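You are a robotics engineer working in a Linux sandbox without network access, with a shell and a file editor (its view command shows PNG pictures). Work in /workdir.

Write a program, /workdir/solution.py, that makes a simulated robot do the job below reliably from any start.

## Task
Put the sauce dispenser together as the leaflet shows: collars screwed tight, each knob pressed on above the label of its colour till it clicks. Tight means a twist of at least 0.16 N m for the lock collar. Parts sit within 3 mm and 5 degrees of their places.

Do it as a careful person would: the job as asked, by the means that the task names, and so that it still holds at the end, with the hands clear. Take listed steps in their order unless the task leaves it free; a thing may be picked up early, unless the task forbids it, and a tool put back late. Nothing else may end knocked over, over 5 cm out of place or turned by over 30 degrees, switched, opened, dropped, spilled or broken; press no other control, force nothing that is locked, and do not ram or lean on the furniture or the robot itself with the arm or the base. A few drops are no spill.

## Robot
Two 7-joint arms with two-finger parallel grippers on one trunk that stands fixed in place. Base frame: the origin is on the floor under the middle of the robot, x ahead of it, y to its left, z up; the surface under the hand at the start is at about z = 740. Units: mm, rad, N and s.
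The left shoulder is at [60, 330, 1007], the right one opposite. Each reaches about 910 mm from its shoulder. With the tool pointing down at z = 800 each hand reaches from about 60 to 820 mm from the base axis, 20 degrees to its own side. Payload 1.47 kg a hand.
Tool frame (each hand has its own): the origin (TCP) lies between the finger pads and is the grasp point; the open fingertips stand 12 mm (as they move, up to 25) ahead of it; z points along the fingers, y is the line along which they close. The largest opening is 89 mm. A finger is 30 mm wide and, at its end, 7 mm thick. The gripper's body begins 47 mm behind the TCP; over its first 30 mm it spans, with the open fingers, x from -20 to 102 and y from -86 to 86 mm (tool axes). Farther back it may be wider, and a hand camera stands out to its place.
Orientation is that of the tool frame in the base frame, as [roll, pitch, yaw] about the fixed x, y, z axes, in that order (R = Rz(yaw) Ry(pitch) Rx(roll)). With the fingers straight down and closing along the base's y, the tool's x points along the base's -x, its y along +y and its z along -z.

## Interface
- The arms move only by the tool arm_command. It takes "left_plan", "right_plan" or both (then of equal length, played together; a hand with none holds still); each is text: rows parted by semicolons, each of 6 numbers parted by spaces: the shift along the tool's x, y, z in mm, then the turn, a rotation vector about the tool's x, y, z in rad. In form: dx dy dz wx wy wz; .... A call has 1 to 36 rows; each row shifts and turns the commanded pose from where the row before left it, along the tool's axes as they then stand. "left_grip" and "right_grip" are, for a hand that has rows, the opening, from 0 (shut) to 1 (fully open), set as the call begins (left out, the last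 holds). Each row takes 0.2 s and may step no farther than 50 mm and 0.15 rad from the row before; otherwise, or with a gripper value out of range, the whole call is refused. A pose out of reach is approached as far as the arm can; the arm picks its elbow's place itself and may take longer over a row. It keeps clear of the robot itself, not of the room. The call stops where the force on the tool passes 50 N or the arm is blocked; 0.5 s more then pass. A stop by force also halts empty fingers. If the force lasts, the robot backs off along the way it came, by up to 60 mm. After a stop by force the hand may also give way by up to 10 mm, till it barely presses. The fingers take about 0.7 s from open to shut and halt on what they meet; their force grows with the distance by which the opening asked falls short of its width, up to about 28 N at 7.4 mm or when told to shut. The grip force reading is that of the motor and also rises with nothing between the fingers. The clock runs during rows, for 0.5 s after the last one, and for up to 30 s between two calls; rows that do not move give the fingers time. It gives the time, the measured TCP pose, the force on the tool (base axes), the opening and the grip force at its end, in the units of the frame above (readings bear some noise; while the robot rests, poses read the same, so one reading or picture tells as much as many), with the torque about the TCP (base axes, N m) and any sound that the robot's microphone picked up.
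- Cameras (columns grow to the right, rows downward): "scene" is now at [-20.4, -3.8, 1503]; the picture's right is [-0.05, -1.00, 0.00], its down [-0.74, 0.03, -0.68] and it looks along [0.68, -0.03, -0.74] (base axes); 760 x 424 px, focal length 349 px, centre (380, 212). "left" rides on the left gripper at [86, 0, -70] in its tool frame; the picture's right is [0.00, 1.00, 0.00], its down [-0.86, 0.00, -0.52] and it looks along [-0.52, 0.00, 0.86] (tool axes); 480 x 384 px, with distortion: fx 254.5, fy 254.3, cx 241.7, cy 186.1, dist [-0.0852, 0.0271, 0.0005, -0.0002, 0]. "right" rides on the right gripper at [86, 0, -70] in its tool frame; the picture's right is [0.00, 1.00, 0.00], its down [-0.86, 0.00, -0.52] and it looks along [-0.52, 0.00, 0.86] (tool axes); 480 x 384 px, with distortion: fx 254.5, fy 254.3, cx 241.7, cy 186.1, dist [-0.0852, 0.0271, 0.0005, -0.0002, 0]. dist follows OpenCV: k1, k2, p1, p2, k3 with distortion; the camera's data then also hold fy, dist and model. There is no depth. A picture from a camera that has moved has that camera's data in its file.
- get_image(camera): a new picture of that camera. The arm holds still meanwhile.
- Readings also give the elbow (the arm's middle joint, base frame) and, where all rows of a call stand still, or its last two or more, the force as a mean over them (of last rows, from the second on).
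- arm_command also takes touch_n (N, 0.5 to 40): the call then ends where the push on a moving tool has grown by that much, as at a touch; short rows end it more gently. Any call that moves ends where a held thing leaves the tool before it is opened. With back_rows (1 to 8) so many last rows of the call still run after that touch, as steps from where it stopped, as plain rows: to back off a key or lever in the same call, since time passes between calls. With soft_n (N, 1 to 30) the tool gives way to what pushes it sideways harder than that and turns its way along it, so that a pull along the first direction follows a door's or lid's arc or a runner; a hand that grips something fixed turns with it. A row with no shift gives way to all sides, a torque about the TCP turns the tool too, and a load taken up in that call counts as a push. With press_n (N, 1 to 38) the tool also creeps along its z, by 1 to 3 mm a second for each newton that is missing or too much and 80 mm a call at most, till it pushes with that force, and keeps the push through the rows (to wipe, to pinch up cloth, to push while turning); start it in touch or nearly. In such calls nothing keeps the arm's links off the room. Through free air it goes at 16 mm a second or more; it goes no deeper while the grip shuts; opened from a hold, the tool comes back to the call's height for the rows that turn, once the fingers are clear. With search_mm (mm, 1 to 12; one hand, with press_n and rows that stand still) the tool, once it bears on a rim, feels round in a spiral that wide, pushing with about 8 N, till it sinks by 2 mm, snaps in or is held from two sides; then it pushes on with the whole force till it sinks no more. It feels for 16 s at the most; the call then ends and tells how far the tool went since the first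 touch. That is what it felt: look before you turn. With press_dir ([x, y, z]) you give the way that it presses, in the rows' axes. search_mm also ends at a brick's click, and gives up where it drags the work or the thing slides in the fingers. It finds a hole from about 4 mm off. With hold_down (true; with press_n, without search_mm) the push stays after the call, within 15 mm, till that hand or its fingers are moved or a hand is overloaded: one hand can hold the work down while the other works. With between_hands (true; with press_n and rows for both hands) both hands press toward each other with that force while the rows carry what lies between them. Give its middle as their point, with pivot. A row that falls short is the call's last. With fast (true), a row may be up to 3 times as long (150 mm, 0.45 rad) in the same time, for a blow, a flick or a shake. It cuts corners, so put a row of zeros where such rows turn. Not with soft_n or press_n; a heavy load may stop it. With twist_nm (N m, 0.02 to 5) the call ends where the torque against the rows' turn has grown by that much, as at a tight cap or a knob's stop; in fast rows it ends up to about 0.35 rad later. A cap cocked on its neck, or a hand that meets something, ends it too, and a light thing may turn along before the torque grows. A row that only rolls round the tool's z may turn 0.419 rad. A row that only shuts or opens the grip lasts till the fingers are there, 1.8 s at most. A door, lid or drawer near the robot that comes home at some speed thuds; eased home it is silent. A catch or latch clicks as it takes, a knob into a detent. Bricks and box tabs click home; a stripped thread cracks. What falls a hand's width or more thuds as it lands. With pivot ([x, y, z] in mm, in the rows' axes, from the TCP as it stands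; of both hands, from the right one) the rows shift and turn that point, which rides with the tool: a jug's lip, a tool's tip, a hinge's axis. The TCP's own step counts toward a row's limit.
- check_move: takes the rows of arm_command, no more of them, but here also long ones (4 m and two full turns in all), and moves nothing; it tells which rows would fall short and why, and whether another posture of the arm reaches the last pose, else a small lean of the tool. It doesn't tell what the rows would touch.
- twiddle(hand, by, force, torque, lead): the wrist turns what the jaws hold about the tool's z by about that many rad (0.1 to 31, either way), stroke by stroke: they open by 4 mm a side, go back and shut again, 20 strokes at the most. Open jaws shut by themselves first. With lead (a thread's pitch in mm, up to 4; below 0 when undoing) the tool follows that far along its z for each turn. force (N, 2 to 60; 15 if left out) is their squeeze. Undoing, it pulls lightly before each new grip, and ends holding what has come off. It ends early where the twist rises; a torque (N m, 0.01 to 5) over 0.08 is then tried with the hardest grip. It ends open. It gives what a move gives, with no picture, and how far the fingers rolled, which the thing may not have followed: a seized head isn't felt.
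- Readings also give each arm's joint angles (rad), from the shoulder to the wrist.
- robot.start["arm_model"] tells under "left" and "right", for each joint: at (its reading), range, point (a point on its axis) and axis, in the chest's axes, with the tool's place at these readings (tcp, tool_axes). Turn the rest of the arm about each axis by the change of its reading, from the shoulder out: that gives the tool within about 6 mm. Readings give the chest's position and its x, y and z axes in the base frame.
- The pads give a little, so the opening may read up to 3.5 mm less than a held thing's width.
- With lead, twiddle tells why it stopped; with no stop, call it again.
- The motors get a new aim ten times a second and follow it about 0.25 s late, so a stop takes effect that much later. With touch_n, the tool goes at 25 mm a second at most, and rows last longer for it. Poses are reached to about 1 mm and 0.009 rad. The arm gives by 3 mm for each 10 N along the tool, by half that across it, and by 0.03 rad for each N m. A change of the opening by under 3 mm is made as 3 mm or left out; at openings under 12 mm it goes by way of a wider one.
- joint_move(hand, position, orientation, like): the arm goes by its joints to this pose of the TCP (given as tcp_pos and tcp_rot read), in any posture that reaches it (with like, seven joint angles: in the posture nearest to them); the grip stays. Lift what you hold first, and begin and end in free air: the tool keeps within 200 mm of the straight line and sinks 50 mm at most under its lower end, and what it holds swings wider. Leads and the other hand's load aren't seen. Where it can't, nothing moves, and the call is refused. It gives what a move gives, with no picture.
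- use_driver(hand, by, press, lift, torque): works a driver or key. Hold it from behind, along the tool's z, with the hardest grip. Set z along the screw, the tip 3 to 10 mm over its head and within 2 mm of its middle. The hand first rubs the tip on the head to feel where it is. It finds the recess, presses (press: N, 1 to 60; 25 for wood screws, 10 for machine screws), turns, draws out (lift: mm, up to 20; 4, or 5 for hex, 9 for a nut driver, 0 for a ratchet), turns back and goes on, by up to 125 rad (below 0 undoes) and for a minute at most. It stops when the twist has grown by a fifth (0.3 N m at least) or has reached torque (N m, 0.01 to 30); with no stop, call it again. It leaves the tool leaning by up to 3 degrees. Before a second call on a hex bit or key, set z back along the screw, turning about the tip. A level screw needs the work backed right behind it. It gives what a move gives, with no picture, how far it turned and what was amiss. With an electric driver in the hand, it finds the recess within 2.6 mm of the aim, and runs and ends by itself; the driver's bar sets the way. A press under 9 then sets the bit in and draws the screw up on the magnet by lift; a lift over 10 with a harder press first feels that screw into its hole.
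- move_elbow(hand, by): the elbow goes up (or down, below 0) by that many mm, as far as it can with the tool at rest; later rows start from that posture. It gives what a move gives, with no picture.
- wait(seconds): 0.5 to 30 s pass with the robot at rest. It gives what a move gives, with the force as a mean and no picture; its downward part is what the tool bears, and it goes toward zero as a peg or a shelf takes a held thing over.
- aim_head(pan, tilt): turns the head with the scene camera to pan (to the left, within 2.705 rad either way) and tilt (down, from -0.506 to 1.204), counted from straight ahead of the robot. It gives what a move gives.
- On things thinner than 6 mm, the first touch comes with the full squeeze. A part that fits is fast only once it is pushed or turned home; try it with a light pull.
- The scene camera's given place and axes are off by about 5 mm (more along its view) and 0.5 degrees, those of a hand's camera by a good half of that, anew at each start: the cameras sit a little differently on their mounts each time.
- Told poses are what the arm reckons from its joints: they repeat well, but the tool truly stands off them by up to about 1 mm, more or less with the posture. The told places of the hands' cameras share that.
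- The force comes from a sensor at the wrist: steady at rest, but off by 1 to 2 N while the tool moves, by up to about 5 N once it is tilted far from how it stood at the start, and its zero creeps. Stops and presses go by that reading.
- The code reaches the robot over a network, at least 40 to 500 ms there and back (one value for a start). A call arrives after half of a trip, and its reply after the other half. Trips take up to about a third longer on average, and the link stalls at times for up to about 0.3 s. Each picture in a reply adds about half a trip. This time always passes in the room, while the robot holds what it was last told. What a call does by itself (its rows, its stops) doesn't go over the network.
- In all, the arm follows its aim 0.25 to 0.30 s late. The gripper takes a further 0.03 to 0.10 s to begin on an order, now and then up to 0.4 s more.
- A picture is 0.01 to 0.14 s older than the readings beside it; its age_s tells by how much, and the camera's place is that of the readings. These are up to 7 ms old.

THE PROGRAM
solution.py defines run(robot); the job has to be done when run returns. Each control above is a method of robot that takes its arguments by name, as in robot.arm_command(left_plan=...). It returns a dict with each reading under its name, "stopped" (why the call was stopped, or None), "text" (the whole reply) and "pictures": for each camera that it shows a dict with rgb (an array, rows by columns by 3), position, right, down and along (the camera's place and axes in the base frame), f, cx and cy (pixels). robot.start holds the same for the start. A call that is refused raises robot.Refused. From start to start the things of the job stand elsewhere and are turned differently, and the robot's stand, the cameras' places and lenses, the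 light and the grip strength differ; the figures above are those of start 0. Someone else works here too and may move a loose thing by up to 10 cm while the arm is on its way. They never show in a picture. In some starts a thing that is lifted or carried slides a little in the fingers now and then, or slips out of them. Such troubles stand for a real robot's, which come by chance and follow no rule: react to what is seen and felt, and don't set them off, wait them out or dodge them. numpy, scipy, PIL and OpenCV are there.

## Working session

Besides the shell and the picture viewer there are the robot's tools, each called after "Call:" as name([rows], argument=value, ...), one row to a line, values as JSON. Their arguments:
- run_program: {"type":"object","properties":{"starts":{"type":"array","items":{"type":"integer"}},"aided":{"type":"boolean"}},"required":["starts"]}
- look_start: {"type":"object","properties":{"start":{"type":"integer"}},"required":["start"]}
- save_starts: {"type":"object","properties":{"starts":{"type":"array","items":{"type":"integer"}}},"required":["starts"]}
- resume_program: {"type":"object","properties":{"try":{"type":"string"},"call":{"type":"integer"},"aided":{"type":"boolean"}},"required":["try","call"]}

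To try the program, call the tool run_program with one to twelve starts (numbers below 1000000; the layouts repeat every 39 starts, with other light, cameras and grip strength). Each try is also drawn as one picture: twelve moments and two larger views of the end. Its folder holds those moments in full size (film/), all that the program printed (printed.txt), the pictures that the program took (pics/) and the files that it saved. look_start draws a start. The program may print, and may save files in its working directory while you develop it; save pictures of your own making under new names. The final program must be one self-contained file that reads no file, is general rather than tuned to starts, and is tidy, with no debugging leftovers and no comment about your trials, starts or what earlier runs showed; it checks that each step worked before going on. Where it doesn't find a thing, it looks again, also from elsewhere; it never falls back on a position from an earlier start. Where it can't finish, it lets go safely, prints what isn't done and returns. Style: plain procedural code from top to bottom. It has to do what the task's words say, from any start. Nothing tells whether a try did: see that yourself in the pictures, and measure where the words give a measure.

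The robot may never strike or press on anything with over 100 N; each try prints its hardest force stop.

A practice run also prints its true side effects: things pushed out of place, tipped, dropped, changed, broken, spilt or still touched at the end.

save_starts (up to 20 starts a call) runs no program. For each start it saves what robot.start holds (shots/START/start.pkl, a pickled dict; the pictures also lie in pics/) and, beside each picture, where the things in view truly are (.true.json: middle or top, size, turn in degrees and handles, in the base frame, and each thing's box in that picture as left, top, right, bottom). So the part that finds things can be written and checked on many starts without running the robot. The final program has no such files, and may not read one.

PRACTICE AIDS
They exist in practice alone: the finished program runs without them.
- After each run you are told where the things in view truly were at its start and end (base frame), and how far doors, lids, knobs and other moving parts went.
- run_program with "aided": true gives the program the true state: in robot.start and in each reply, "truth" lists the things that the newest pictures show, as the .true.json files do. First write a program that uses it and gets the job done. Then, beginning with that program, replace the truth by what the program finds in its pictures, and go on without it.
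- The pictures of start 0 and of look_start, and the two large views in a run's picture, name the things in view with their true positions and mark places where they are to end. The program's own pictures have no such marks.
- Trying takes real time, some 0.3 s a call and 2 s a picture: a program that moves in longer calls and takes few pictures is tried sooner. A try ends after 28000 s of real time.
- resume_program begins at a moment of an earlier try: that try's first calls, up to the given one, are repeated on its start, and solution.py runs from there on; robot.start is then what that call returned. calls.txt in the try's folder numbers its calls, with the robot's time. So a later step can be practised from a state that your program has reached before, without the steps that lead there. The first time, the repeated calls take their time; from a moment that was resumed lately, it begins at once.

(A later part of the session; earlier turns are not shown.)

```bash
cd /workdir && ls && wc -l src/*.py && cat src/a_head.py src/b_geom.py src/c_models.py
```

```text
__pycache__
pics
runs
shots
solution.py
src
start0
tools
   52 src/a_head.py
   75 src/b_geom.py
  109 src/c_models.py
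  140 src/d_see.py
  351 src/e_find.py
  287 src/f_move.py
  798 src/g_task.py
 1812 total
"""Assemble the two-well sauce dispenser as its leaflet shows.

Each arm builds the pump whose knob lies on its side. Parts are found and measured by matching the outlines of
simple solid models to the hand cameras' pictures. Units are mm, rad and N; poses are 4 x 4 matrices.
"""
import cv2
import numpy as np
from scipy.spatial.transform import Rotation

SIDE = {"left": 1, "right": -1}
OTHER = {"left": "right", "right": "left"}
TABLE = 740.0
STEPS = ("lid", "barrel", "ball", "spring", "plunger", "collar", "knob")

# width: the opening that the jaws read on the part. tips: heights over its foot at which the fingertips may be.
# seat: the height of its foot over the table when it is in place. rest: that height when the hand lets go of it.
PARTS = {
    "lid": {"width": 11.9, "height": 65, "tips": (26,), "seat": 80, "rest": 80},
    "barrel": {"width": 32.8, "height": 110, "tips": (90, 93), "seat": 17, "rest": 17},
    "ball": {"width": 15.5, "height": 16, "tips": (2, 4, 5.5), "seat": 25, "rest": 129},
    "spring": {"width": 23.8, "height": 40, "tips": (22, 26), "seat": 47, "rest": 109},
    "plunger": {"width": 11.9, "height": 95, "tips": (62, 68), "seat": 87, "rest": 87},
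    "collar": {"width": 43.5, "height": 17, "tips": (2, 5, 7.5), "seat": 115, "rest": 121},
    "knob": {"width": 35.6, "height": 23, "tips": (3, 6, 8), "seat": 172, "rest": 174},
}

# The narrow places that each part passes on its way down: the thing that it meets there, how high the part's foot
# then is over that thing's foot, the play to each side, and the step by which a part that sticks there is turned.
GATES = {
    "lid": [("body", 88, 1.2, 0.006)],
    "barrel": [("lid", 12, 0.8, 0), ("lid", -51, 1.0, 0.035)],
    "ball": [("barrel", 110, 5, 0)],
    "spring": [("barrel", 110, 1.2, 0)],
    "plunger": [("barrel", 110, 0.8, 0)],
    "collar": [("plunger", 95, 1.2, 0), ("barrel", 110, 0.7, 0)],
    "knob": [("plunger", 95, 0.9, 0)],
}

# The ways in which a part may rest: how far it is tipped, and how high its foot then is over the floor.
UPRIGHT = (0.0, 0.0)
ON_SIDE = {"barrel": (1.524, 16.8), "spring": (np.pi / 2, 12), "plunger": (1.657, 13.8),
           "collar": (np.pi / 2, 22.1), "knob": (1.7, 17.7)}
UPSIDE_DOWN = {"collar": (np.pi, 17), "knob": (np.pi, 22)}
# Where along its axis a fallen part may be gripped.
FALLEN_GRIPS = {"barrel": (55, 44, 98), "spring": (22, 28), "plunger": (48, 62), "collar": (8.5,), "knob": (9.5,)}

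# What is known at the moment: the robot, its last reading, the cameras' mounts and where the things are.
JOB = {}


class Trouble(Exception):
    """A step did not go as planned."""


# ---------------------------------------------------------------- geometry

def frame(position, yaw=0.0):
    pose = np.eye(4)
    pose[:3, :3] = Rotation.from_euler("z", yaw).as_matrix()
    pose[:3, 3] = position
    return pose


def motion(step):
    """The pose of a shift (first three numbers) and a rotation vector (last three)."""
    pose = np.eye(4)
    pose[:3, :3] = Rotation.from_rotvec(step[3:]).as_matrix()
    pose[:3, 3] = step[:3]
    return pose


def step_between(a, b):
    change = np.linalg.inv(a) @ b
    return np.r_[change[:3, 3], Rotation.from_matrix(change[:3, :3]).as_rotvec()]


def place(pose, points):
    return np.asarray(points, float) @ pose[:3, :3].T + pose[:3, 3]


def unit(vectors):
    return vectors / (np.linalg.norm(vectors, axis=-1, keepdims=True) + 1e-9)


def yaw_of(pose):
    return np.arctan2(pose[1, 0], pose[0, 0])


def tilt_of(pose):
    return np.arccos(np.clip(pose[2, 2], -1, 1))


def is_lying(pose):
    return abs(pose[2, 2]) < 0.5


def raised(pose, by):
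    return frame((0, 0, by)) @ pose


def at_height(pose, z):
    return raised(pose, z - pose[2, 3])


def wrap(angle, period=2 * np.pi):
    return (angle + period / 2) % period - period / 2


def distance_to(solids, points):
    """Signed distance to the nearest of some cylinders (r, z0, z1) and boxes (x0, x1, y0, y1, z0, z1)."""
    x, y, z = np.moveaxis(points, -1, 0)
    nearest = np.full(x.shape, 1e3)
    for solid in solids:
        if len(solid) == 3:
            gaps = [np.hypot(x, y) - solid[0]]
        else:
            gaps = [np.maximum(solid[0] - x, x - solid[1]), np.maximum(solid[2] - y, y - solid[3])]
        gaps = np.array(gaps + [np.maximum(solid[-2] - z, z - solid[-1])])
        outside = np.sqrt((np.maximum(gaps, 0) ** 2).sum(0))
        nearest = np.minimum(nearest, outside + np.minimum(gaps.max(0), 0))
    return nearest


def box_points(box, spacing=1e3):
    """Points all over a box; with no spacing, its corners."""
    axes = [np.linspace(a, b, 1 + int(np.ceil(abs(b - a) / spacing))) for a, b in np.reshape(box, (3, 2))]
    return np.stack(np.meshgrid(*axes), -1).reshape(-1, 3)


# ---------------------------------------------------------------- models
# An edge is a list of rows: point, tangent, thickness. With a thickness it is the middle line of a round rod of
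# that radius, and shows as the two sides of the rod. Every part has its origin under its foot and z up.

def ring(radius, z, thickness=0.0, spacing=1.5):
    a = np.linspace(0, 2 * np.pi, max(16, int(2 * np.pi * radius / spacing)), endpoint=False)
    flat = np.zeros_like(a)
    return np.c_[radius * np.cos(a), radius * np.sin(a), flat + z, -np.sin(a), np.cos(a), flat, flat + thickness]


def line(a, b, thickness=0.0, spacing=2.0):
    a, b = np.array(a, float), np.array(b, float)
    count = max(2, int(np.linalg.norm(b - a) / spacing))
    points = a + (b - a) * ((np.arange(count) + 0.5) / count)[:, None]
    return np.c_[points, np.tile(np.r_[unit(b - a), thickness], (count, 1))]


def rectangle(x0, x1, y0, y1, z, corner=1.0, thickness=0.0, spacing=2.0):
    sides = [line((x0 + corner, y, z), (x1 - corner, y, z), thickness, spacing) for y in (y0, y1)]
    ends = [line((x, y0 + corner, z), (x, y1 - corner, z), thickness, spacing) for x in (x0, x1)]
    return np.vstack(sides + ends)


def rod(radius, z0, z1, spacing=2.0):
    return line((0, 0, z0), (0, 0, z1), radius, spacing)


def model(edges, solids):
    return {"edges": np.vstack(edges), "solids": solids}


MODELS = {
    "body": model([rectangle(3.1, 118.4, -67.7, 67.7, 86.2, 12, 1.5, 4),
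                   rectangle(-118.4, -3.1, -67.7, 67.7, 86.2, 12, 1.5, 4)], [(-120, 120, -70, 70, 0, 84)]),
    "tray": model([rectangle(-109.4, 109.4, -139.4, 139.4, 8.5, 14, 0, 5)], []),
    "lid": model([rectangle(-58, 58, -70, 70, 12, 3, 0, 3), ring(17, 12),
                  rectangle(21.5, 25.5, -20, 20, 24), rectangle(-25.5, -21.5, -20, 20, 24),
                  line((0, -52, 15), (0, -52, 46), 5.8)],
                 [(-58, 58, -70, 70, 0, 12), (21.5, 25.5, -20, 20, 12, 24), (-25.5, -21.5, -20, 20, 12, 24)]),
    "barrel": model([ring(16.8, 110), ring(13.5, 110), rod(16.75, 84, 108), rod(16.75, 2, 72), ring(16.75, 0),
                     rectangle(-20.3, 20.3, -20.3, 20.3, 82, spacing=1), rectangle(-20.3, 20.3, -20.3, 20.3, 75)],
                    [(16.6, 0, 110), (-20.3, 20.3, -20.3, 20.3, 75, 82)]),
    "ball": model([ring(0, 8, 7.8)], []),
    "spring": model([ring(10.9, 38.5, 1.1), ring(10.9, 1.5, 1.1), rod(12, 2, 38)], [(10, 0, 38)]),
    "plunger": model([ring(12.75, 0), ring(12.75, 13), rod(12.75, 0, 13), rod(5.95, 14, 92), ring(4.85, 95, spacing=1)],
                     [(12.75, 0, 13), (5.9, 13, 92)]),
    "collar": model([ring(22.1, 0.3), ring(22.1, 17), rod(22.1, 0, 17), ring(6.9, 17)], [(22.1, 0.3, 17)]),
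    "knob": model([ring(17.8, 0), rod(17.8, 0, 17), ring(15.8, 17.3, 1.9)], [(17.8, 0, 17.3), (15.5, 17, 21)]),
    "spout": model([line((0, -52, 12), (0, -52, 48), 5.5), line((0, -62, 58.5), (0, -86, 58.5), 5.5),
                    line((0, -62, 58.5), (0, -86, 58.5), 3.4)], []),
    "coils": model([ring(10.9, z, 1.0) for z in np.linspace(1.5, 38.5, 9)] + [rod(12, 2, 38)], [(9, 0, 40)]),
    "stem": model([rod(5.95, 48, 92), ring(4.85, 95, spacing=1)], [(5.9, 13, 92)]),
}

# What shows only when a part lies upside down.
UNDERSIDES = {"collar": model([ring(17.2, 0.3)], []), "knob": model([ring(6.2, 0)], [])}

# What the hand has to keep clear of, where that is more than the model's solids.
HULLS = {
    "body": [(-121, 121, -71, 71, 0, 88)],
    "tray": [(-110, -105, -140, 140, 0, 9), (105, 110, -140, 140, 0, 9),
             (-110, 110, -140, -135, 0, 9), (-110, 110, 135, 140, 0, 9)],
    "lid": MODELS["lid"]["solids"] + [(-6, 6, -98, -46, 0, 65)],
    "barrel": [(17, 0, 110), (-20, 20, -20, 20, 0, 82)],
    "ball": [(8, 0, 16)],
    "spring": [(12, 0, 40)],
    "knob": [(18, 0, 23)],
}
TRAY_FLOOR = 4.0
# The holder rings on a tray: how far inward and how far ahead of its middle, radius and height.
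HOLDERS = {"barrel": (71, 90, 21, 26), "plunger": (71, 15, 17, 14), "ball": (30, -105, 8, 8)}


def fingertip(width):
    """How far the fingertips stand ahead of the TCP at an opening."""
    return np.sqrt(55 ** 2 - (width / 2 - 9) ** 2) - 30.04


def hand_boxes(width):
    """The gripper as boxes in the tool frame: first the fingers, then links, body, camera and wrist."""
    half, tip = width / 2, fingertip(width)
    elbow_y, elbow_z = np.interp(width, (0, 26, 53, 89), (52, 66, 76, 89)), tip - 59 - 0.15 * width
    finger = [(-16, 16, half, half + 7, tip - 43, tip), (-8, 8, half + 7, half + 13, tip - 45, tip - 10)]
    links = [(-15, 15, half + 6, half + 24, tip - 65, tip - 36), (-9, 9, half + 20, elbow_y, -75, elbow_z + 6)]
    mirrored = [(x0, x1, -y1, -y0, z0, z1) for x0, x1, y0, y1, z0, z1 in finger + links]
    rest = [(-24, 24, -55, 55, -80, -47), (-40, 40, -52, 52, -170, -80), (40, 113, -18, 18, -105, -62),
            (-65, 65, -65, 65, -310, -170)]
    return finger + mirrored[:2] + links + mirrored[2:] + rest


def hand_points(width):
    boxes = hand_boxes(width)
    return np.vstack([box_points(box, spacing) for box, spacing in zip(boxes, [7] * 4 + [15] * 7 + [35])])


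FINGER_EDGES = [((14.3, 2.5, -0.6), (14.3, 6.0, -0.6)), ((11, 0.2, -2.2), (-11, 0.2, -2.2)),
                ((-14.2, 0.2, -5), (-14.2, 0.2, -34)), ((16.1, 7.1, -3), (16.1, 7.1, -9)),
                ((8.1, 14.1, -14), (8.1, 14.1, -29)), ((-15.2, 3.5, -41), (-15.2, 6, -41))]


def finger_model(width):
    edges = []
    for side in (1, -1):
        for ends in FINGER_EDGES:
            a, b = (np.array(ends) + (0, width / 2, fingertip(width))) * (1, side, 1)
            edges.append(line(a, b, spacing=1.0))
    return model(edges, [])
```

```bash
cd /workdir && cat src/d_see.py
```

```text
# ---------------------------------------------------------------- measuring in pictures

def project(view, points):
    """Pixels of points given in the base frame."""
    local = place(view["to_camera"], points)
    depth = np.maximum(local[..., 2], 1.0)
    x, y = np.clip(local[..., 0] / depth, -3, 3), np.clip(local[..., 1] / depth, -3, 3)
    k1, k2, p1, p2, k3 = view["dist"]
    r2 = x * x + y * y
    gain = 1 + r2 * (k1 + r2 * (k2 + r2 * k3))
    u = x * gain + 2 * p1 * x * y + p2 * (r2 + 2 * x * x)
    v = y * gain + p1 * (r2 + 2 * y * y) + 2 * p2 * x * y
    return np.stack([view["f"] * u + view["cx"], view["fy"] * v + view["cy"]], -1)


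def sample(image, pixels, method=cv2.INTER_LINEAR):
    grid = pixels.astype(np.float32).reshape(len(pixels), -1, 2)
    values = cv2.remap(image, grid[..., 0], grid[..., 1], method, borderMode=cv2.BORDER_CONSTANT)
    return values.reshape(pixels.shape[:-1] + image.shape[2:])


def blurred(values, sigma):
    return cv2.GaussianBlur(values.astype(np.float32), (0, 0), sigma)


def make_view(picture, tool, width, mount):
    """A picture with its camera's place, and a mask of where the gripper does not hide the scene."""
    camera = tool @ mount
    view = {key: picture[key] for key in ("f", "fy", "cx", "cy", "dist", "rgb")}
    view.update(smooth=blurred(picture["rgb"], 0.6), tool=tool, width=width,
                eye=camera[:3, 3], to_camera=np.linalg.inv(camera))
    clear = np.zeros(picture["rgb"].shape[:2], np.uint8)
    clear[3:-18, 3:-3] = 1
    for box in hand_boxes(width)[:8]:
        pixels = project(view, place(tool, box_points(box, 15)))
        cv2.fillConvexPoly(clear, cv2.convexHull(np.round(pixels).astype(np.int32)), 0)
    view["clear"] = cv2.erode(clear, None)
    return view


def shows(view, points):
    return sample(view["clear"], project(view, points), cv2.INTER_NEAREST) > 0


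def outline(shape, pose, view, others=()):
    """The visible edges of a model: points and tangents in the base frame."""
    edges = shape["edges"]
    eye = place(np.linalg.inv(pose), view["eye"])
    across = np.cross(edges[:, 3:6], eye - edges[:, :3])
    reach = np.linalg.norm(across, axis=1, keepdims=True) + 1e-6
    sine = np.minimum(edges[:, 6:] / reach, 0.99)
    towards = np.cross(across, edges[:, 3:6]) / reach
    middle = edges[:, :3] + towards * edges[:, 6:] * sine
    offset = across / reach * edges[:, 6:] * np.sqrt(1 - sine ** 2)
    rods = edges[:, 6] > 0
    points = np.vstack([middle + offset, (middle - offset)[rods]])
    tangents = np.vstack([edges[:, 3:6], edges[rods, 3:6]])
    rays = unit(eye - points)
    keep = np.linalg.norm(np.cross(tangents, rays), axis=1) > 0.15
    along = points[:, None] + rays[:, None] * (np.arange(1, 26) ** 1.5)[:, None]
    keep &= distance_to(shape["solids"], along).min(1) > -0.3
    for other_solids, other_pose in list(others) + ([view["load"]] if "load" in view else []):
        keep &= distance_to(other_solids, place(np.linalg.inv(other_pose) @ pose, along)).min(1) > -0.3
    points, tangents = place(pose, points[keep]), tangents[keep] @ pose[:3, :3].T
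    if len(points):
        keep = shows(view, points)
        points, tangents = points[keep], tangents[keep]
    return points, tangents


def edge_matches(shape, pose, pivot, view, span, others=()):
    """For each outline point: how its pixel moves with steps of a pivot frame, and the picture's edges across it.

    The edges come as offsets in pixels and strengths from 0 to 1.
    """
    points, tangents = outline(shape, pose, view, others)
    if len(points) == 0:
        return np.zeros((0, 6)), np.zeros((0, 5)), np.zeros((0, 5))
    pixels = project(view, points)
    along = unit(project(view, points + 0.05 * tangents) - pixels)
    normal = along[:, ::-1] * (1, -1)
    slopes = np.stack([((project(view, points + 0.05 * axis) - pixels) * normal).sum(1) / 0.05
                       for axis in np.eye(3)], 1)
    jacobian = np.hstack([slopes @ pivot[:3, :3], np.cross(points - pivot[:3, 3], slopes) @ pivot[:3, :3]])
    offsets = np.arange(-span - 1.5, span + 1.6, 0.5)
    across = pixels[:, None] + normal[:, None] * offsets[:, None]
    before, here, after = (sample(view["smooth"], across + along[:, None] * d, cv2.INTER_CUBIC) for d in (-1, 0, 1))
    mean = (before + here + after) / 3
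    rise = np.linalg.norm(mean[:, 2:] - mean[:, :-2], axis=2)
    drift = np.linalg.norm(after - before, axis=2)[:, 2:-2] / 2
    low, mid, high = rise[:, :-2], rise[:, 1:-1], rise[:, 2:]
    peak = (mid > low) & (mid >= high) & (sample(view["clear"], across[:, 2:-2], cv2.INTER_NEAREST) > 0)
    strength = peak * mid ** 2 / (mid ** 2 + 6 * drift ** 2 + 7.0 ** 2)
    place_of = offsets[2:-2] + 0.25 * (high - low) / np.maximum(2 * mid - low - high, 1e-6) * peak
    best = np.argsort(-strength, 1)[:, :5]
    return jacobian, np.take_along_axis(place_of, best, 1), np.take_along_axis(strength, best, 1)


def agreement(matches, steps, blur):
    """For each pose step, the summed strength of the edges that the outline then lies on."""
    jacobian, offsets, strengths = matches
    misses = offsets - (steps @ jacobian.T)[..., None]
    return (strengths * np.exp(-0.5 * (misses / blur) ** 2)).max(-1).sum(-1)


def fit(shape, start, views, spread, span=6, others=(), pivot=None):
    """Refine a pose, which may be off by about `spread` in each of the six steps along the pivot's (or its own) axes.

    Returns the pose and the share of its visible outline that lies on edges of the pictures.
    """
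    spread = np.maximum(np.array(spread, float), 1e-5)
    random = np.random.default_rng(0)
    first = pivot = start if pivot is None else pivot
    inner = np.linalg.inv(pivot) @ start
    for search in (True, False, False):
        found = [edge_matches(shape, pivot @ inner, pivot, view, span if search else 3, others) for view in views]
        matches = jacobian, offsets, strengths = [np.vstack(part) for part in zip(*found)]
        if len(jacobian) < 12:
            return start, 0.0
        step = np.zeros(6)
        if search:
            few = [part[::1 + len(jacobian) // 300] for part in matches]
            scatter = spread
            for blur in (span / 4 + 0.5, span / 6 + 0.6, span / 10 + 0.7, 0.9):
                steps = np.vstack([step, step + scatter * random.standard_normal((250, 6))])
                merit = agreement(few, steps, blur) / len(few[0]) - 0.006 * ((steps / spread) ** 2).sum(1)
                elite = steps[np.argsort(-merit)[:12]]
                step, scatter = elite[0], np.sqrt(((elite - elite[0]) ** 2).mean(0))
        so_far = step_between(first, pivot)
        for blur in (1.0, 0.9, 0.8, 0.7, 0.6, 0.6):
            misses = offsets - (jacobian @ step)[:, None]
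            weights = strengths * np.exp(-0.5 * (misses / blur) ** 2)
            weights /= weights.sum(1, keepdims=True) + 0.3
            normal = (jacobian.T * weights.sum(1)) @ jacobian + np.diag(spread ** -2)
            pull = jacobian.T @ (weights * misses).sum(1) - (so_far + step) / spread ** 2
            step = step + np.linalg.solve(normal, pull)
        pivot = pivot @ motion(step)
    return pivot @ inner, float(agreement(matches, step, 0.8)) / len(jacobian)
```

```bash
cd /workdir && cat src/e_find.py
```

```text
# ---------------------------------------------------------------- finding things in many pictures

NOMINAL_MOUNT = motion([86, 0, -70, 0, -0.5435, 0]) @ frame((0, 0, 0), np.pi / 2)
CELL = 2.0
AREA = (330, 900, -620, 620)
BODY_AREA = (400, 860, -300, 300)
# The heights at which a part is sought by its edges and by the look of its body: when it stands, and when it lies.
LEVELS = {"lid": ([12], None), "barrel": ([111], None), "ball": (None, 8), "spring": ([39], None),
          "plunger": ([11, 95], None), "collar": ([17], None), "knob": (None, 17)}
LYING_LEVELS = {"barrel": ([18, 37], None), "spring": (None, 12), "plunger": ([10], 13),
                "collar": (None, 22), "knob": (None, 17)}


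def calibrate(views):
    """The camera's true place on the gripper, from where the fingers show in its views."""
    width = views[0]["width"]
    views = [make_view(view, np.eye(4), width, NOMINAL_MOUNT) for view in views]
    for view in views:
        view["clear"][:] = 1
    pose, quality = fit(finger_model(width), np.eye(4), views, [3, 3, 3, 0.004, 0.004, 0.004], span=20)
    return np.linalg.inv(pose) @ NOMINAL_MOUNT, quality


def grid(area, z):
    x, y = np.meshgrid(np.arange(area[0], area[1], CELL), np.arange(area[2], area[3], CELL), indexing="ij")
    return np.stack([x, y, np.full_like(x, z)], -1)


def view_weight(view, points):
    """How well a view shows points: best from straight above, not at all where they are hidden."""
    return cv2.erode(shows(view, points).astype(np.uint8), None) * unit(view["eye"] - points)[..., 2] ** 4


def level_mean(views, images, points):
    """The mean of one image for each view, laid on the points of a level."""
    weights = [view_weight(view, points) for view in views]
    total = sum(weight * sample(image, project(view, points)) for view, image, weight in zip(views, images, weights))
    return (total / (sum(weights) + 0.15)).astype(np.float32)


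def level_edges(views, points):
    """The mean edge direction, as a doubled angle, of the views laid on the points of a level."""
    edges, cover = 0j, 0.2
    for view in views:
        flat, weight = sample(view["smooth"], project(view, points)), view_weight(view, points)
        slope = cv2.Sobel(flat, -1, 0, 1, scale=0.125) + 1j * cv2.Sobel(flat, -1, 1, 0, scale=0.125)
        doubled = (slope ** 2).sum(-1)
        edges, cover = edges + weight * doubled / (np.abs(doubled) + 8.0 ** 2), cover + weight
    return edges / cover


def template(shape, pose, z):
    """The model's edges near one level as seen from above, as a filter for that level's edges."""
    edges = shape["edges"]
    points, tangents = place(pose, edges[:, :3]), edges[:, 3:6] @ pose[:3, :3].T
    keep = (np.abs(points[:, 2] - z) < 6.5) & (np.abs(tangents[:, 2]) < 0.5)
    normal = 1j * (tangents[keep, 0] + 1j * tangents[keep, 1])
    spots = points[keep, 0] + 1j * points[keep, 1]
    spots = np.r_[spots + normal * edges[keep, 6], spots - normal * edges[keep, 6]] / CELL
    size = int(np.abs(spots).max()) + 2
    kernel = np.zeros((2 * size + 1, 2 * size + 1), complex)
    cells = np.round(spots.real).astype(int) + size, np.round(spots.imag).astype(int) + size
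    np.add.at(kernel, cells, np.tile(normal ** 2, 2) / len(spots))
    return kernel


def peaks(responses, area, poses, count):
    """The strongest local maxima of response maps, one map for each of some poses at the origin."""
    best, which = np.max(responses, 0), np.argmax(responses, 0)
    cells = np.argwhere((best == cv2.dilate(best, np.ones((9, 9), np.uint8))) & (best > 0.05))
    cells = cells[np.argsort(-best[tuple(cells.T)])[:count]]
    return [(frame((area[0] + CELL * i, area[2] + CELL * j, 0)) @ poses[which[i, j]], float(best[i, j]))
            for i, j in cells]


def edge_responses(shape, views, area, poses, levels):
    """How well a model matches the edges on some levels: one map for each of some poses at the origin."""
    responses = np.zeros((len(poses),) + grid(area, 0).shape[:2], np.float32)
    for z in levels:
        edges = level_edges(views, grid(area, z))
        real, imag = blurred(edges.real, 0.6), blurred(edges.imag, 0.6)
        for response, pose in zip(responses, poses):
            kernel = template(shape, pose, z)
            response += cv2.filter2D(real, -1, kernel.real, borderType=cv2.BORDER_CONSTANT)
            response += cv2.filter2D(imag, -1, kernel.imag, borderType=cv2.BORDER_CONSTANT)
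    return responses


def patch_responses(kind, views, area, poses, level, colour=None):
    """How much more a level looks like a part's body inside it than round it: one map for each of some poses."""
    cue = {"knob": lambda view: tint(view, colour), "ball": mottling, "spring": stripes}.get(kind, darkness)
    mean, responses = level_mean(views, [cue(view) for view in views], grid(area, level)), []
    for pose in poses:
        gap = distance_to(hull_of(kind)[:1], place(np.linalg.inv(pose), grid((-60, 61, -60, 61), level)))
        inside, around = gap < -1.5, (gap > 3) & (gap < 10)
        responses.append(cv2.filter2D(mean, -1, inside / inside.sum() - around / around.sum()))
    return np.array(responses)


def mottling(view):
    """How much fine detail other than straight edges there is about each pixel, as on a mirror ball."""
    light = blurred(np.log(view["rgb"].mean(-1) + 30), 0.8)
    xx, yy, xy = (cv2.Sobel(light, -1, *order) for order in ((2, 0), (0, 2), (1, 1)))
    detail = blurred(np.abs(np.abs(xx + yy) / 2 - np.hypot((xx - yy) / 2, xy)), 1.2)
    return np.log(np.maximum(detail / np.median(detail), 1)) / 4


def stripes(view):
    """How much fine detail of any kind there is about each pixel, as on a spring's coils."""
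    detail = blurred(np.abs(cv2.Laplacian(blurred(np.log(view["rgb"].mean(-1) + 30), 0.8), -1)), 1.5)
    return np.log(np.maximum(detail / np.median(detail), 1)) / 4


def darkness(view):
    light = np.log(view["smooth"].max(-1) + 10)
    return np.median(light) - light


def tint(view, colour):
    """How red or how yellow each pixel is, from 0 to about 0.7."""
    red, green, blue = np.moveaxis(view["smooth"], -1, 0)
    lead = red - green - np.abs(green - blue) if colour == "red" else green - blue - 0.7 * np.abs(red - green)
    return np.maximum(lead / (red + 25), 0)


def best_views(views, point, count=4):
    """The few views that see a point best."""
    cross = point + np.array([[0, 0, 0], [12, 0, 0], [-12, 0, 0], [0, 12, 0], [0, -12, 0]])
    merit = [shows(view, cross).mean() / np.sum((view["eye"] - point) ** 2) for view in views]
    return [views[i] for i in np.argsort(merit)[::-1][:count] if merit[i] > 0]


def find_flat(shape, views, area, foot, level):
    """The best match of a big level outline that may be turned any way: its pose and quality."""
    poses = [frame((0, 0, foot), yaw) for yaw in np.arange(0, np.pi, 0.035)]
    found = [fit(shape, pose, views, [2, 2, 0.5, 0, 0, 0.02], span=4)
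             for pose, _ in peaks(edge_responses(shape, views, area, poses, [foot + level]), area, poses, 2)]
    return max(found, key=lambda match: match[1], default=(None, 0.0))


def spout_way(pose, views):
    """A lid's pose, or that pose turned half round, whichever shows the spout."""
    ways = [pose, pose @ frame((0, 0, 0), np.pi)]
    return max(ways, key=lambda way: fit(MODELS["spout"], way, views, [0.5, 0.5, 0.5, 0, 0, 0], span=3)[1])


def find_clutter(views):
    """For each cell of the table, how far off the nearest big coloured thing is: a tub or basket, not a part."""
    coloured = [(np.ptp(view["smooth"], axis=-1) > 0.38 * view["smooth"].max(-1)).astype(np.float32) for view in views]
    disc = cv2.getStructuringElement(cv2.MORPH_ELLIPSE, (27, 27))
    taken = 0
    for z, least in ((10, 1), (40, 2), (80, 2), (120, 2)):
        points = grid(AREA, TABLE + z)
        seen = [shows(view, points) for view in views]
        votes = sum(ok * sample(image, project(view, points)) for view, image, ok in zip(views, coloured, seen))
        solid = ((sum(seen) >= least) & (votes > 0.8 * sum(seen))).astype(np.uint8)
        taken = taken | cv2.morphologyEx(cv2.morphologyEx(solid, cv2.MORPH_CLOSE, None), cv2.MORPH_OPEN, disc)
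    return CELL * cv2.distanceTransform(1 - taken, cv2.DIST_L2, 5)


def clutter_gap(points):
    cells = (points[..., 1::-1] - (AREA[2], AREA[0])) / CELL
    return sample(JOB["clutter"], np.clip(cells, 0, np.array(JOB["clutter"].shape[::-1]) - 1))


def read_labels(views, body):
    """The body's pose with its labels on its -y side, the x of each colour's well, and how plain that was."""
    tints = {colour: [tint(view, colour) for view in views] for colour in ("red", "yellow")}
    readings = []
    for turn in (0, np.pi):
        pose = body @ frame((0, 0, 0), turn)
        for red_x in (-60, 60):
            wells, seen = {"red": red_x, "yellow": -red_x}, []
            for colour, x in wells.items():
                points = place(pose, box_points((x - 36, x + 36, -69, -69, 32, 58), 4))
                facing = [unit(view["eye"] - points) @ -pose[:3, 1] for view in views]
                weights = [shows(view, points) * np.maximum(f - 0.1, 0) for view, f in zip(views, facing)]
                total = sum(weight @ sample(image, project(view, points))
                            for view, image, weight in zip(views, tints[colour], weights))
                seen.append(total / (np.sum(weights) + 5))
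            readings.append((sum(seen), pose, wells))
    readings.sort(key=lambda reading: -reading[0])
    return readings[0][1], readings[0][2], readings[0][0] - readings[1][0]


def holder_pose(hand, kind):
    inward, ahead = HOLDERS[kind][:2]
    return JOB["things"][hand, "tray"] @ frame((SIDE[hand] * inward, ahead, 0))


def station():
    """The frame midway between the trays, with x toward the leaflet behind them."""
    return frame(np.mean([JOB["things"][hand, "tray"][:3, 3] for hand in SIDE], 0))


def hull_of(kind):
    return HULLS.get(kind, MODELS[kind]["solids"])


def middle_of(kind, pose):
    return place(pose, (0, 0, PARTS[kind]["height"] / 2))


def floor_under(point):
    """The height of what a part would rest on at a point: the table, a tray or the dispenser."""
    def over(key, size):
        return (np.abs(place(np.linalg.inv(JOB["things"][key]), point)[:2]) < size).all()

    if over(("", "body"), (120, 70)):
        return TABLE + (92 if all((hand, "lid") in JOB["done"] for hand in SIDE) else 88)
    return TABLE + TRAY_FLOOR * any(over((hand, "tray"), (107, 137)) for hand in SIDE)


def is_free(point, own):
    """Whether a part could rest here, with all other things where they are."""
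    low = np.array([[point[0], point[1], floor_under(point) + 6]])
    for key, pose in JOB["things"].items():
        solids = MODELS["lid"]["solids"] if key[1] == "lid" else hull_of(key[1])
        if key != own and key[1] != "tray" and distance_to(solids, place(np.linalg.inv(pose), low))[0] < 4:
            return False
    return clutter_gap(low)[0] > 3 and place(np.linalg.inv(station()), low)[0, 0] < 160


def resting(kind, lie, floor, yaw=0.0):
    """The pose of a part that rests on a floor with its middle over the origin."""
    tilt, foot = lie
    return frame((0, 0, floor + foot), yaw) @ motion([-PARTS[kind]["height"] / 2 * np.sin(tilt), 0, 0, 0, tilt, 0])


def rough_poses(key, lie, floor, views, area):
    """Where a part may rest on a floor in some way, by the views laid on one level or two, each with a merit."""
    kind, lying = key[1], lie != UPRIGHT
    yaws = np.arange(0, 2 * np.pi, np.pi / 24) if lying else np.arange(0, np.pi, 0.035) if kind == "lid" else [0]
    poses = [resting(kind, lie, floor, yaw) for yaw in yaws]
    edge_levels, patch_level = (LYING_LEVELS if lying else LEVELS)[kind]
    responses = []
    if edge_levels:
        responses.append(edge_responses(MODELS[kind], views, area, poses, np.add(edge_levels, floor)))
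    if patch_level:
        responses.append(patch_responses(kind, views, area, poses, floor + patch_level, JOB["colour"][key[0]]))
    found = peaks(np.prod(np.maximum(responses, 0), 0) ** (1 / len(responses)), area, poses, 60)
    steps = [floor_under(middle_of(kind, pose)) - floor for pose, _ in found]
    return [(raised(pose, step), merit) for (pose, merit), step in zip(found, steps)
            if abs(step) < 5 and merit > (0.2 if patch_level else 0) and is_free(middle_of(kind, pose), key)]


def ball_candidates(hand, found):
    """A tray's corners and rings look mottled too; the ball's own ring is tried after any clear find."""
    lookalikes = [(holder_pose(h, kind)[:2, 3], HOLDERS[kind][2] + 3) for h in SIDE for kind in HOLDERS]
    lookalikes += [(corner[:2], 5) for h in SIDE
                   for corner in place(JOB["things"][h, "tray"], box_points((-103.5, 103.5, -133, 133, 0, 0)))]
    found = [(pose, merit) for pose, merit in found
             if all(np.linalg.norm(pose[:2, 3] - spot) > radius for spot, radius in lookalikes)]
    return found + [(holder_pose(hand, "ball") @ frame((0, 0, TRAY_FLOOR + 2)), 0.44)]


def fit_resting(kind, pose, views, span, askew=False):
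    """Match a part that rests on a floor, or that may also rest askew on something."""
    lying = is_lying(pose)
    turn = 0.08 if lying else {"lid": 0.02, "barrel": 0.12}.get(kind, 0)
    tilt = 8 / PARTS[kind]["height"] ** 1.2 if askew else 0
    shape = MODELS["coils" if lying and kind == "spring" else kind]
    return fit(shape, pose, views, [2, 2, 4 if askew else 0.4, tilt, tilt, turn], span, pivot=frame(middle_of(kind, pose)))


def refined(kind, start, merit, views, fallen):
    """The best match near a rough pose, which leaves open which way round the part is, and its merit."""
    middle, lying = middle_of(kind, start), is_lying(start)
    near = best_views(views, middle)
    if kind == "ball" or not near:
        return start, merit + 0.13 if near else 0.0
    turns = (0, np.pi) if lying else np.arange(4) * np.pi / 8 if kind == "barrel" else [0]
    pose, quality = max((fit_resting(kind, frame(middle, turn) @ frame(-middle) @ start, near, 4) for turn in turns),
                        key=lambda match: match[1])
    if fallen and quality > 0.2:
        askew = fit_resting(kind, pose, near, 6, askew=True)
        pose, quality = askew if askew[1] > quality + 0.08 else (pose, quality)
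    if lying and kind in ("spring", "plunger"):
        # Their outlines are faint when they lie, so the look of their bodies counts too.
        quality = np.sqrt(quality * merit)
    return spout_way(pose, near) if kind == "lid" else pose, quality


def around(point, reach):
    return point[0] - reach, point[0] + reach, point[1] - reach, point[1] + reach


def candidates(key, views, area, fallen=False):
    """The likely poses of a loose part, best first. Places where it was sought before come later."""
    hand, kind = key
    floors, found = [TABLE + 2, floor_under(JOB["things"]["", "body"][:3, 3])], []
    for floor in floors if fallen else floors[:1]:
        for lie in (UPRIGHT, ON_SIDE[kind]) if fallen and kind in ON_SIDE else [UPRIGHT]:
            rough = rough_poses(key, lie, floor, views, area)[:{"lid": 2, "ball": 60}.get(kind, 7)]
            found += [refined(kind, pose, merit, views, fallen) for pose, merit in rough]
    ranked = []
    for pose, merit in ball_candidates(hand, found) if kind == "ball" else found:
        middle = middle_of(kind, pose)
        misses = sum(np.linalg.norm((middle - spot)[:2]) < 10 for spot in JOB["sought"][key])
        if merit > 0.33 and is_free(middle, key):
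            ranked.append((merit * 0.6 ** misses, pose))
    return [pose for _, pose in sorted(ranked, key=lambda match: -match[0])]


def right_way_up(kind, pose, view, views):
    """A standing part's pose, or that pose turned over if a close view shows the part's underside."""
    if kind not in UPSIDE_DOWN or tilt_of(pose) > 1:
        return pose
    turned = pose @ motion([0, 0, UPSIDE_DOWN[kind][1], np.pi, 0, 0])
    if fit(UNDERSIDES[kind], turned, [view], [1, 1, 0.3, 0, 0, 0], span=3)[1] < 0.4:
        return pose
    middle = middle_of(kind, pose)
    turned = frame(middle * (1, 1, 0)) @ resting(kind, UPSIDE_DOWN[kind], floor_under(middle))
    return refined(kind, turned, 0, views, True)[0]


def knob_colours(views):
    """Which hand's side each knob lies on."""
    where, poses = {}, [frame((0, 0, TABLE + 2))]
    for colour in ("red", "yellow"):
        found = peaks(patch_responses("knob", views, AREA, poses, TABLE + 19, colour), AREA, poses, 8)
        spots = [pose[:3, 3] for pose, merit in found
                 if merit > 0.2 and floor_under(pose[:3, 3]) < TABLE + 10 and is_free(pose[:3, 3], None)]
        where[colour] = spots[0][1] if spots else station()[1, 3]
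    return dict(zip(SIDE, sorted(where, key=where.get, reverse=True)))


def find_everything(views):
    """Fill in where the dispenser, the trays and the parts are. Returns whether dispenser and trays were found."""
    things, both = JOB["things"], views["left"] + views["right"]
    things.clear()
    JOB["clutter"] = find_clutter(both)
    body, quality = find_flat(MODELS["body"], both, BODY_AREA, TABLE, 88)
    if quality < 0.3:
        return False
    things["", "body"] = frame((body[0, 3], body[1, 3], TABLE), yaw_of(body))
    for hand, side in SIDE.items():
        area = AREA[:2] + tuple(sorted((body[1, 3], AREA[3] * side)))
        tray, quality = find_flat(MODELS["tray"], views[hand], area, TABLE, 9)
        if quality < 0.25:
            return False
        things[hand, "tray"] = frame((tray[0, 3], tray[1, 3], TABLE), wrap(yaw_of(tray) + np.pi / 2, np.pi) - np.pi / 2)
    JOB["colour"] = knob_colours(both)
    for kind in ("lid", "barrel", "knob", "collar", "spring", "plunger", "ball"):
        for hand, side in SIDE.items():
            area = AREA[:2] + tuple(sorted((station()[1, 3] - 20 * side, AREA[3] * side)))
            for pose in candidates((hand, kind), views[hand], area)[:1]:
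                things[hand, kind] = pose
    return True
```

```bash
cd /workdir && cat src/f_move.py
```

```text
# ---------------------------------------------------------------- moving

POINTING_DOWN = np.diag([1.0, -1.0, -1.0, 1.0])
MOST_TWIST = 2.85
CLUTTER_TOP = TABLE + 150


def command(name, **arguments):
    JOB["reading"] = getattr(JOB["robot"], name)(**arguments)
    JOB["heard"] += str(JOB["reading"].get("heard") or "")
    return JOB["reading"]


def reading(hand, name):
    return JOB["reading"]["%s_%s" % (hand, name)]


def tool_of(hand):
    pose = frame(reading(hand, "tcp_pos"))
    pose[:3, :3] = Rotation.from_euler("xyz", reading(hand, "tcp_rot")).as_matrix()
    return pose


def tool_pose(position, heading, lean=0.0, roll=0.0):
    """Fingers down, the camera on the side of `heading`; a lean swings the fingers toward that side."""
    pose = frame(position)
    pose[:3, :3] = Rotation.from_euler("ZYX", [heading, -lean, roll]).as_matrix()
    return pose @ POINTING_DOWN


def camera_pose(position, heading, lean):
    """The tool pose that puts the hand's camera at a position."""
    return tool_pose(position, heading, lean) @ frame((-86, 0, 70))


def shoulder(hand):
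    return np.array([60.0, 330.0 * SIDE[hand], 1007.0])


def bearing(hand, point):
    return np.arctan2(point[1] - shoulder(hand)[1], point[0] - shoulder(hand)[0])


def pose_numbers(hand, pose):
    """Position, heading, lean and roll; the heading lies within half a turn of the way the arm points."""
    heading, pitch, roll = Rotation.from_matrix((pose @ POINTING_DOWN)[:3, :3]).as_euler("ZYX")
    ahead = bearing(hand, pose[:3, 3])
    return np.r_[pose[:3, 3], ahead + wrap(heading - ahead), -pitch, roll]


def twist_of(hand, pose):
    return pose_numbers(hand, pose)[3] - bearing(hand, pose[:3, 3])


def spare_reach(hand, pose):
    """How much farther the arm could stretch at a pose; below 0 it is out of reach."""
    to_wrist = place(pose, (0, 0, -247)) - shoulder(hand)
    along = to_wrist @ pose[:3, 2]
    return 640 - np.hypot(along, np.linalg.norm(to_wrist - along * pose[:3, 2]) - 76)


def row_count(hand, start, goal, pace):
    change = pose_numbers(hand, goal) - pose_numbers(hand, start)
    return int(np.ceil(1.35 * max(np.linalg.norm(change[:3]) / pace, np.abs(change[3:]).sum() / 0.14, 0.5)))


def rows_between(hand, start, goal, count):
    """Rows that ease from one pose to another."""
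    first, last = pose_numbers(hand, start), pose_numbers(hand, goal)
    speeds = np.minimum(np.minimum(np.arange(count) + 0.6, count - 0.4 - np.arange(count)), max(0.2 * count, 0.6))
    poses = [start] + [tool_pose(n[:3], *n[3:]) for n in first + np.outer(speeds.cumsum() / speeds.sum(), last - first)]
    return [step_between(a, b) for a, b in zip(poses, poses[1:])]


def plan_text(rows):
    return "; ".join(" ".join("%.4f" % value for value in row) for row in rows)


def play(hand, rows, opening=None, **options):
    """Run rows on one arm, in as many calls as they need. Returns why the arm was stopped, or None."""
    if opening is not None:
        options[hand + "_grip"] = float(np.clip(opening / 88.9, 0, 1))
    for first in range(0, len(rows), 36):
        stopped = command("arm_command", **{hand + "_plan": plan_text(rows[first:first + 36])}, **options)["stopped"]
        check_grip(hand)
        if stopped:
            return stopped
    return None


def check_grip(hand):
    if hand in JOB["held"] and abs(reading(hand, "width") - PARTS[JOB["held"][hand]["kind"]]["width"]) > 4:
        raise Trouble("the %s slipped out of the fingers" % part_leaves(hand)[1])


def held_pose(hand):
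    return tool_of(hand) @ JOB["held"][hand]["pose"]


def part_leaves(hand):
    """Note that a hand no longer holds its part, and whether that happened over the part's well."""
    key = JOB["held"][hand]["key"]
    JOB["left_over_well"] = np.linalg.norm((held_pose(hand) - well_pose(key[0]))[:2, 3]) < 20
    del JOB["held"][hand]
    return key


def rows_through(hand, poses, pace=46, most=99):
    rows = []
    for start, goal in zip([tool_of(hand), *poses], poses):
        rows += rows_between(hand, start, goal, min(row_count(hand, start, goal, pace), most))
    return rows


def move(hand, *poses, pace=46, opening=None):
    """Move through some poses in free air. After a push the arm's aim may be a little off: that is made up for."""
    for goals in (poses, poses[-1:]):
        stopped = play(hand, rows_through(hand, goals, pace), opening)
        miss = step_between(tool_of(hand), poses[-1])
        miss = max(np.linalg.norm(miss[:3]), 150 * np.linalg.norm(miss[3:]))
        if stopped or not 4 < miss < 35:
            break
    if stopped or miss > 10:
        raise Trouble("the arm did not get where it was sent: %s" % (stopped or "out of reach"))


def shift_rows(hand, shift, step):
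    """Rows of at most some length that shift the tool by a vector of the base frame."""
    count = int(np.ceil(np.linalg.norm(shift) / step))
    return [np.r_[np.array(shift) @ tool_of(hand)[:3, :3] / count, 0, 0, 0] for _ in range(count)]


def feel_down(hand, quickly, slowly=0.0, force=4):
    """Lower the tool, the last stretch slowly, and stop at a touch. Returns whether something was touched."""
    rows = shift_rows(hand, (0, 0, -max(quickly, 0)), 4.8) + shift_rows(hand, (0, 0, -slowly), 1.2)
    return bool(play(hand, rows, touch_n=force))


def lift(hand, by, pace=20):
    move(hand, raised(tool_of(hand), by), pace=pace)


def align(hand, goal, point):
    """Go to a pose, and correct till a point that rides with the tool is right over its place."""
    move(hand, goal, pace=12)
    for _ in range(3):
        miss = (place(goal, point) - place(tool_of(hand), point)) * (1, 1, 0)
        if np.linalg.norm(miss) < 0.4:
            break
        play(hand, shift_rows(hand, 0.55 * miss - (0, 0, 0.5), 10))


def grip(hand, opening):
    play(hand, [np.zeros(6)] * 2, opening)
    return reading(hand, "width")


def look(hand):
    picture = JOB["robot"].get_image(camera=hand)["pictures"][hand]
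    return make_view(picture, tool_of(hand), reading(hand, "width"), JOB["mount"][hand])


def obstacles(skip=()):
    """Everything on the table as pairs of solids and pose."""
    found = [(hull_of(key[1]), pose) for key, pose in JOB["things"].items() if key not in skip]
    found += [([(radius, 0, height)], holder_pose(hand, kind)) for hand in SIDE
              for kind, (_, _, radius, height) in HOLDERS.items()]
    leaflet = [(165 + 32 * i, 400, -220, 220, 0, 88 * (i + 1)) for i in range(3)]
    return found + [(leaflet, station())]


def clearance(points, things):
    """How near some points come to the things or the clutter."""
    gap = np.hypot(clutter_gap(points), np.maximum(points[:, 2] - CLUTTER_TOP, 0)).min()
    for solids, pose in things:
        gap = min(gap, distance_to(solids, place(np.linalg.inv(pose), points)).min())
    return gap


def near_to(things, point, reach):
    return [(solids, pose) for solids, pose in things
            if distance_to(solids, place(np.linalg.inv(pose), [(point[0], point[1], pose[2, 3])]))[0] < reach]


def part_points(kind):
    boxes = [s if len(s) == 6 else (-s[0], s[0], -s[0], s[0], s[1], s[2]) for s in hull_of(kind)]
    return np.vstack([box_points(box, 12) for box in boxes])


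def load_points(hand, opening):
    """Points all over the gripper and what it holds, in the tool frame."""
    points = [hand_points(opening)]
    if hand in JOB["held"]:
        points.append(place(JOB["held"][hand]["pose"], part_points(JOB["held"][hand]["kind"])))
    return np.vstack(points)


def within_reach(hand, pose):
    """A pose, leant outward as far as the arm needs to reach it."""
    ahead = bearing(hand, pose[:3, 3])
    for lean in np.arange(0, 0.5, 0.03):
        leant = frame(pose[:3, 3]) @ motion([0, 0, 0, lean * np.sin(ahead), -lean * np.cos(ahead), 0])
        leant = leant @ frame(-pose[:3, 3]) @ pose
        if spare_reach(hand, leant) > 12:
            break
    return leant


def route(hand, goal, opening):
    """Poses that lead up, across at the lowest safe height, and down to a goal."""
    start = tool_of(hand)
    points = np.vstack([load_points(hand, width) for width in (reading(hand, "width"), opening)])
    things = obstacles() + [([(2000, -50, 0)], frame((0, 0, TABLE)))]
    # A lid sags in the fingers.
    margin = 28 if JOB["held"].get(hand, {}).get("kind") == "lid" else 16

    def crossing(z):
        return [within_reach(hand, at_height(end, z)) if z > end[2, 3] + 1 else end for end in (start, goal)]

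    z = min(start[2, 3], goal[2, 3])
    change = pose_numbers(hand, goal) - pose_numbers(hand, start)
    for share in np.linspace(0, 1, 2 + int(np.linalg.norm(change[:2]) / 20 + np.abs(change[3:]).sum() / 0.25)):
        near = near_to(things, start[:2, 3] + share * change[:2], 260)
        while z < 1120:
            first, last = (pose_numbers(hand, end) for end in crossing(z))
            numbers = first + share * (last - first)
            if clearance(place(at_height(tool_pose(numbers[:3], *numbers[3:]), z), points), near) > margin:
                break
            z += 6
    return crossing(z) + [goal]


def in_reach(hand, poses):
    plan = plan_text(rows_through(hand, poses, most=9))
    return "every row is in reach" in JOB["robot"].check_move(**{hand + "_plan": plan})["text"]


def stops_to(hand, goal, opening=None):
    poses = route(hand, goal, opening or reading(hand, "width"))
    return [pose for pose, before in zip(poses, [tool_of(hand)] + poses) if abs(pose - before).max() > 0.02] or [goal]


def travel(hand, goal, opening=None, pace=46):
    """Go to a pose over everything that is in the way, with the other arm out of the way.

    The shoulder can wind itself up toward its stop as it goes; then the arm starts afresh from its parking posture.
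    """
    make_way(hand)
    if in_reach(hand, stops_to(hand, goal, opening)):
        move(hand, *stops_to(hand, goal, opening), pace=pace, opening=opening)
        turn, lean = reading(hand, "joint angles")[:2]
        if hand in JOB["held"] or lean > 0 or abs(turn) < 2.0:
            return
    park(hand)
    if not in_reach(hand, stops_to(hand, goal, opening)):
        raise Trouble("the way is out of reach")
    move(hand, *stops_to(hand, goal, opening), pace=pace, opening=opening)


def make_way(hand):
    if tool_of(OTHER[hand])[1, 3] * SIDE[OTHER[hand]] < 440:
        park(OTHER[hand])


def take_posture(hand, pose, joints):
    """Go to a pose by the joints, in a posture like the given one. Returns whether the arm found a way."""
    try:
        command("joint_move", hand=hand, position=pose[:3, 3].tolist(), like=joints,
                orientation=Rotation.from_matrix(pose[:3, :3]).as_euler("xyz").tolist())
    except JOB["robot"].Refused:
        return False
    return True


def park(hand):
    """Hold a hand high and to the side. If it is empty, the arm also goes back to its usual posture."""
    pose = tool_pose((570, 470 * SIDE[hand], 1060), 0.0)
    stops = stops_to(hand, pose)
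    clear_way = in_reach(hand, stops)
    play(hand, rows_through(hand, stops if clear_way else [within_reach(hand, at_height(tool_of(hand), 1020))]))
    turn, lean, _, _, forearm, wrist, _ = reading(hand, "joint angles")
    usual = clear_way and abs(turn) < 1.5 and lean > 0 and abs(forearm) < 1.5 and wrist > 0
    if not usual and hand not in JOB["held"] and tool_of(hand)[2, 3] > 990:
        if not take_posture(hand, pose, [0.2, 0.3, -0.5, 1.5, 0.2, 1.4, -0.3]):
            take_posture(hand, pose, reading(hand, "joint angles"))
```

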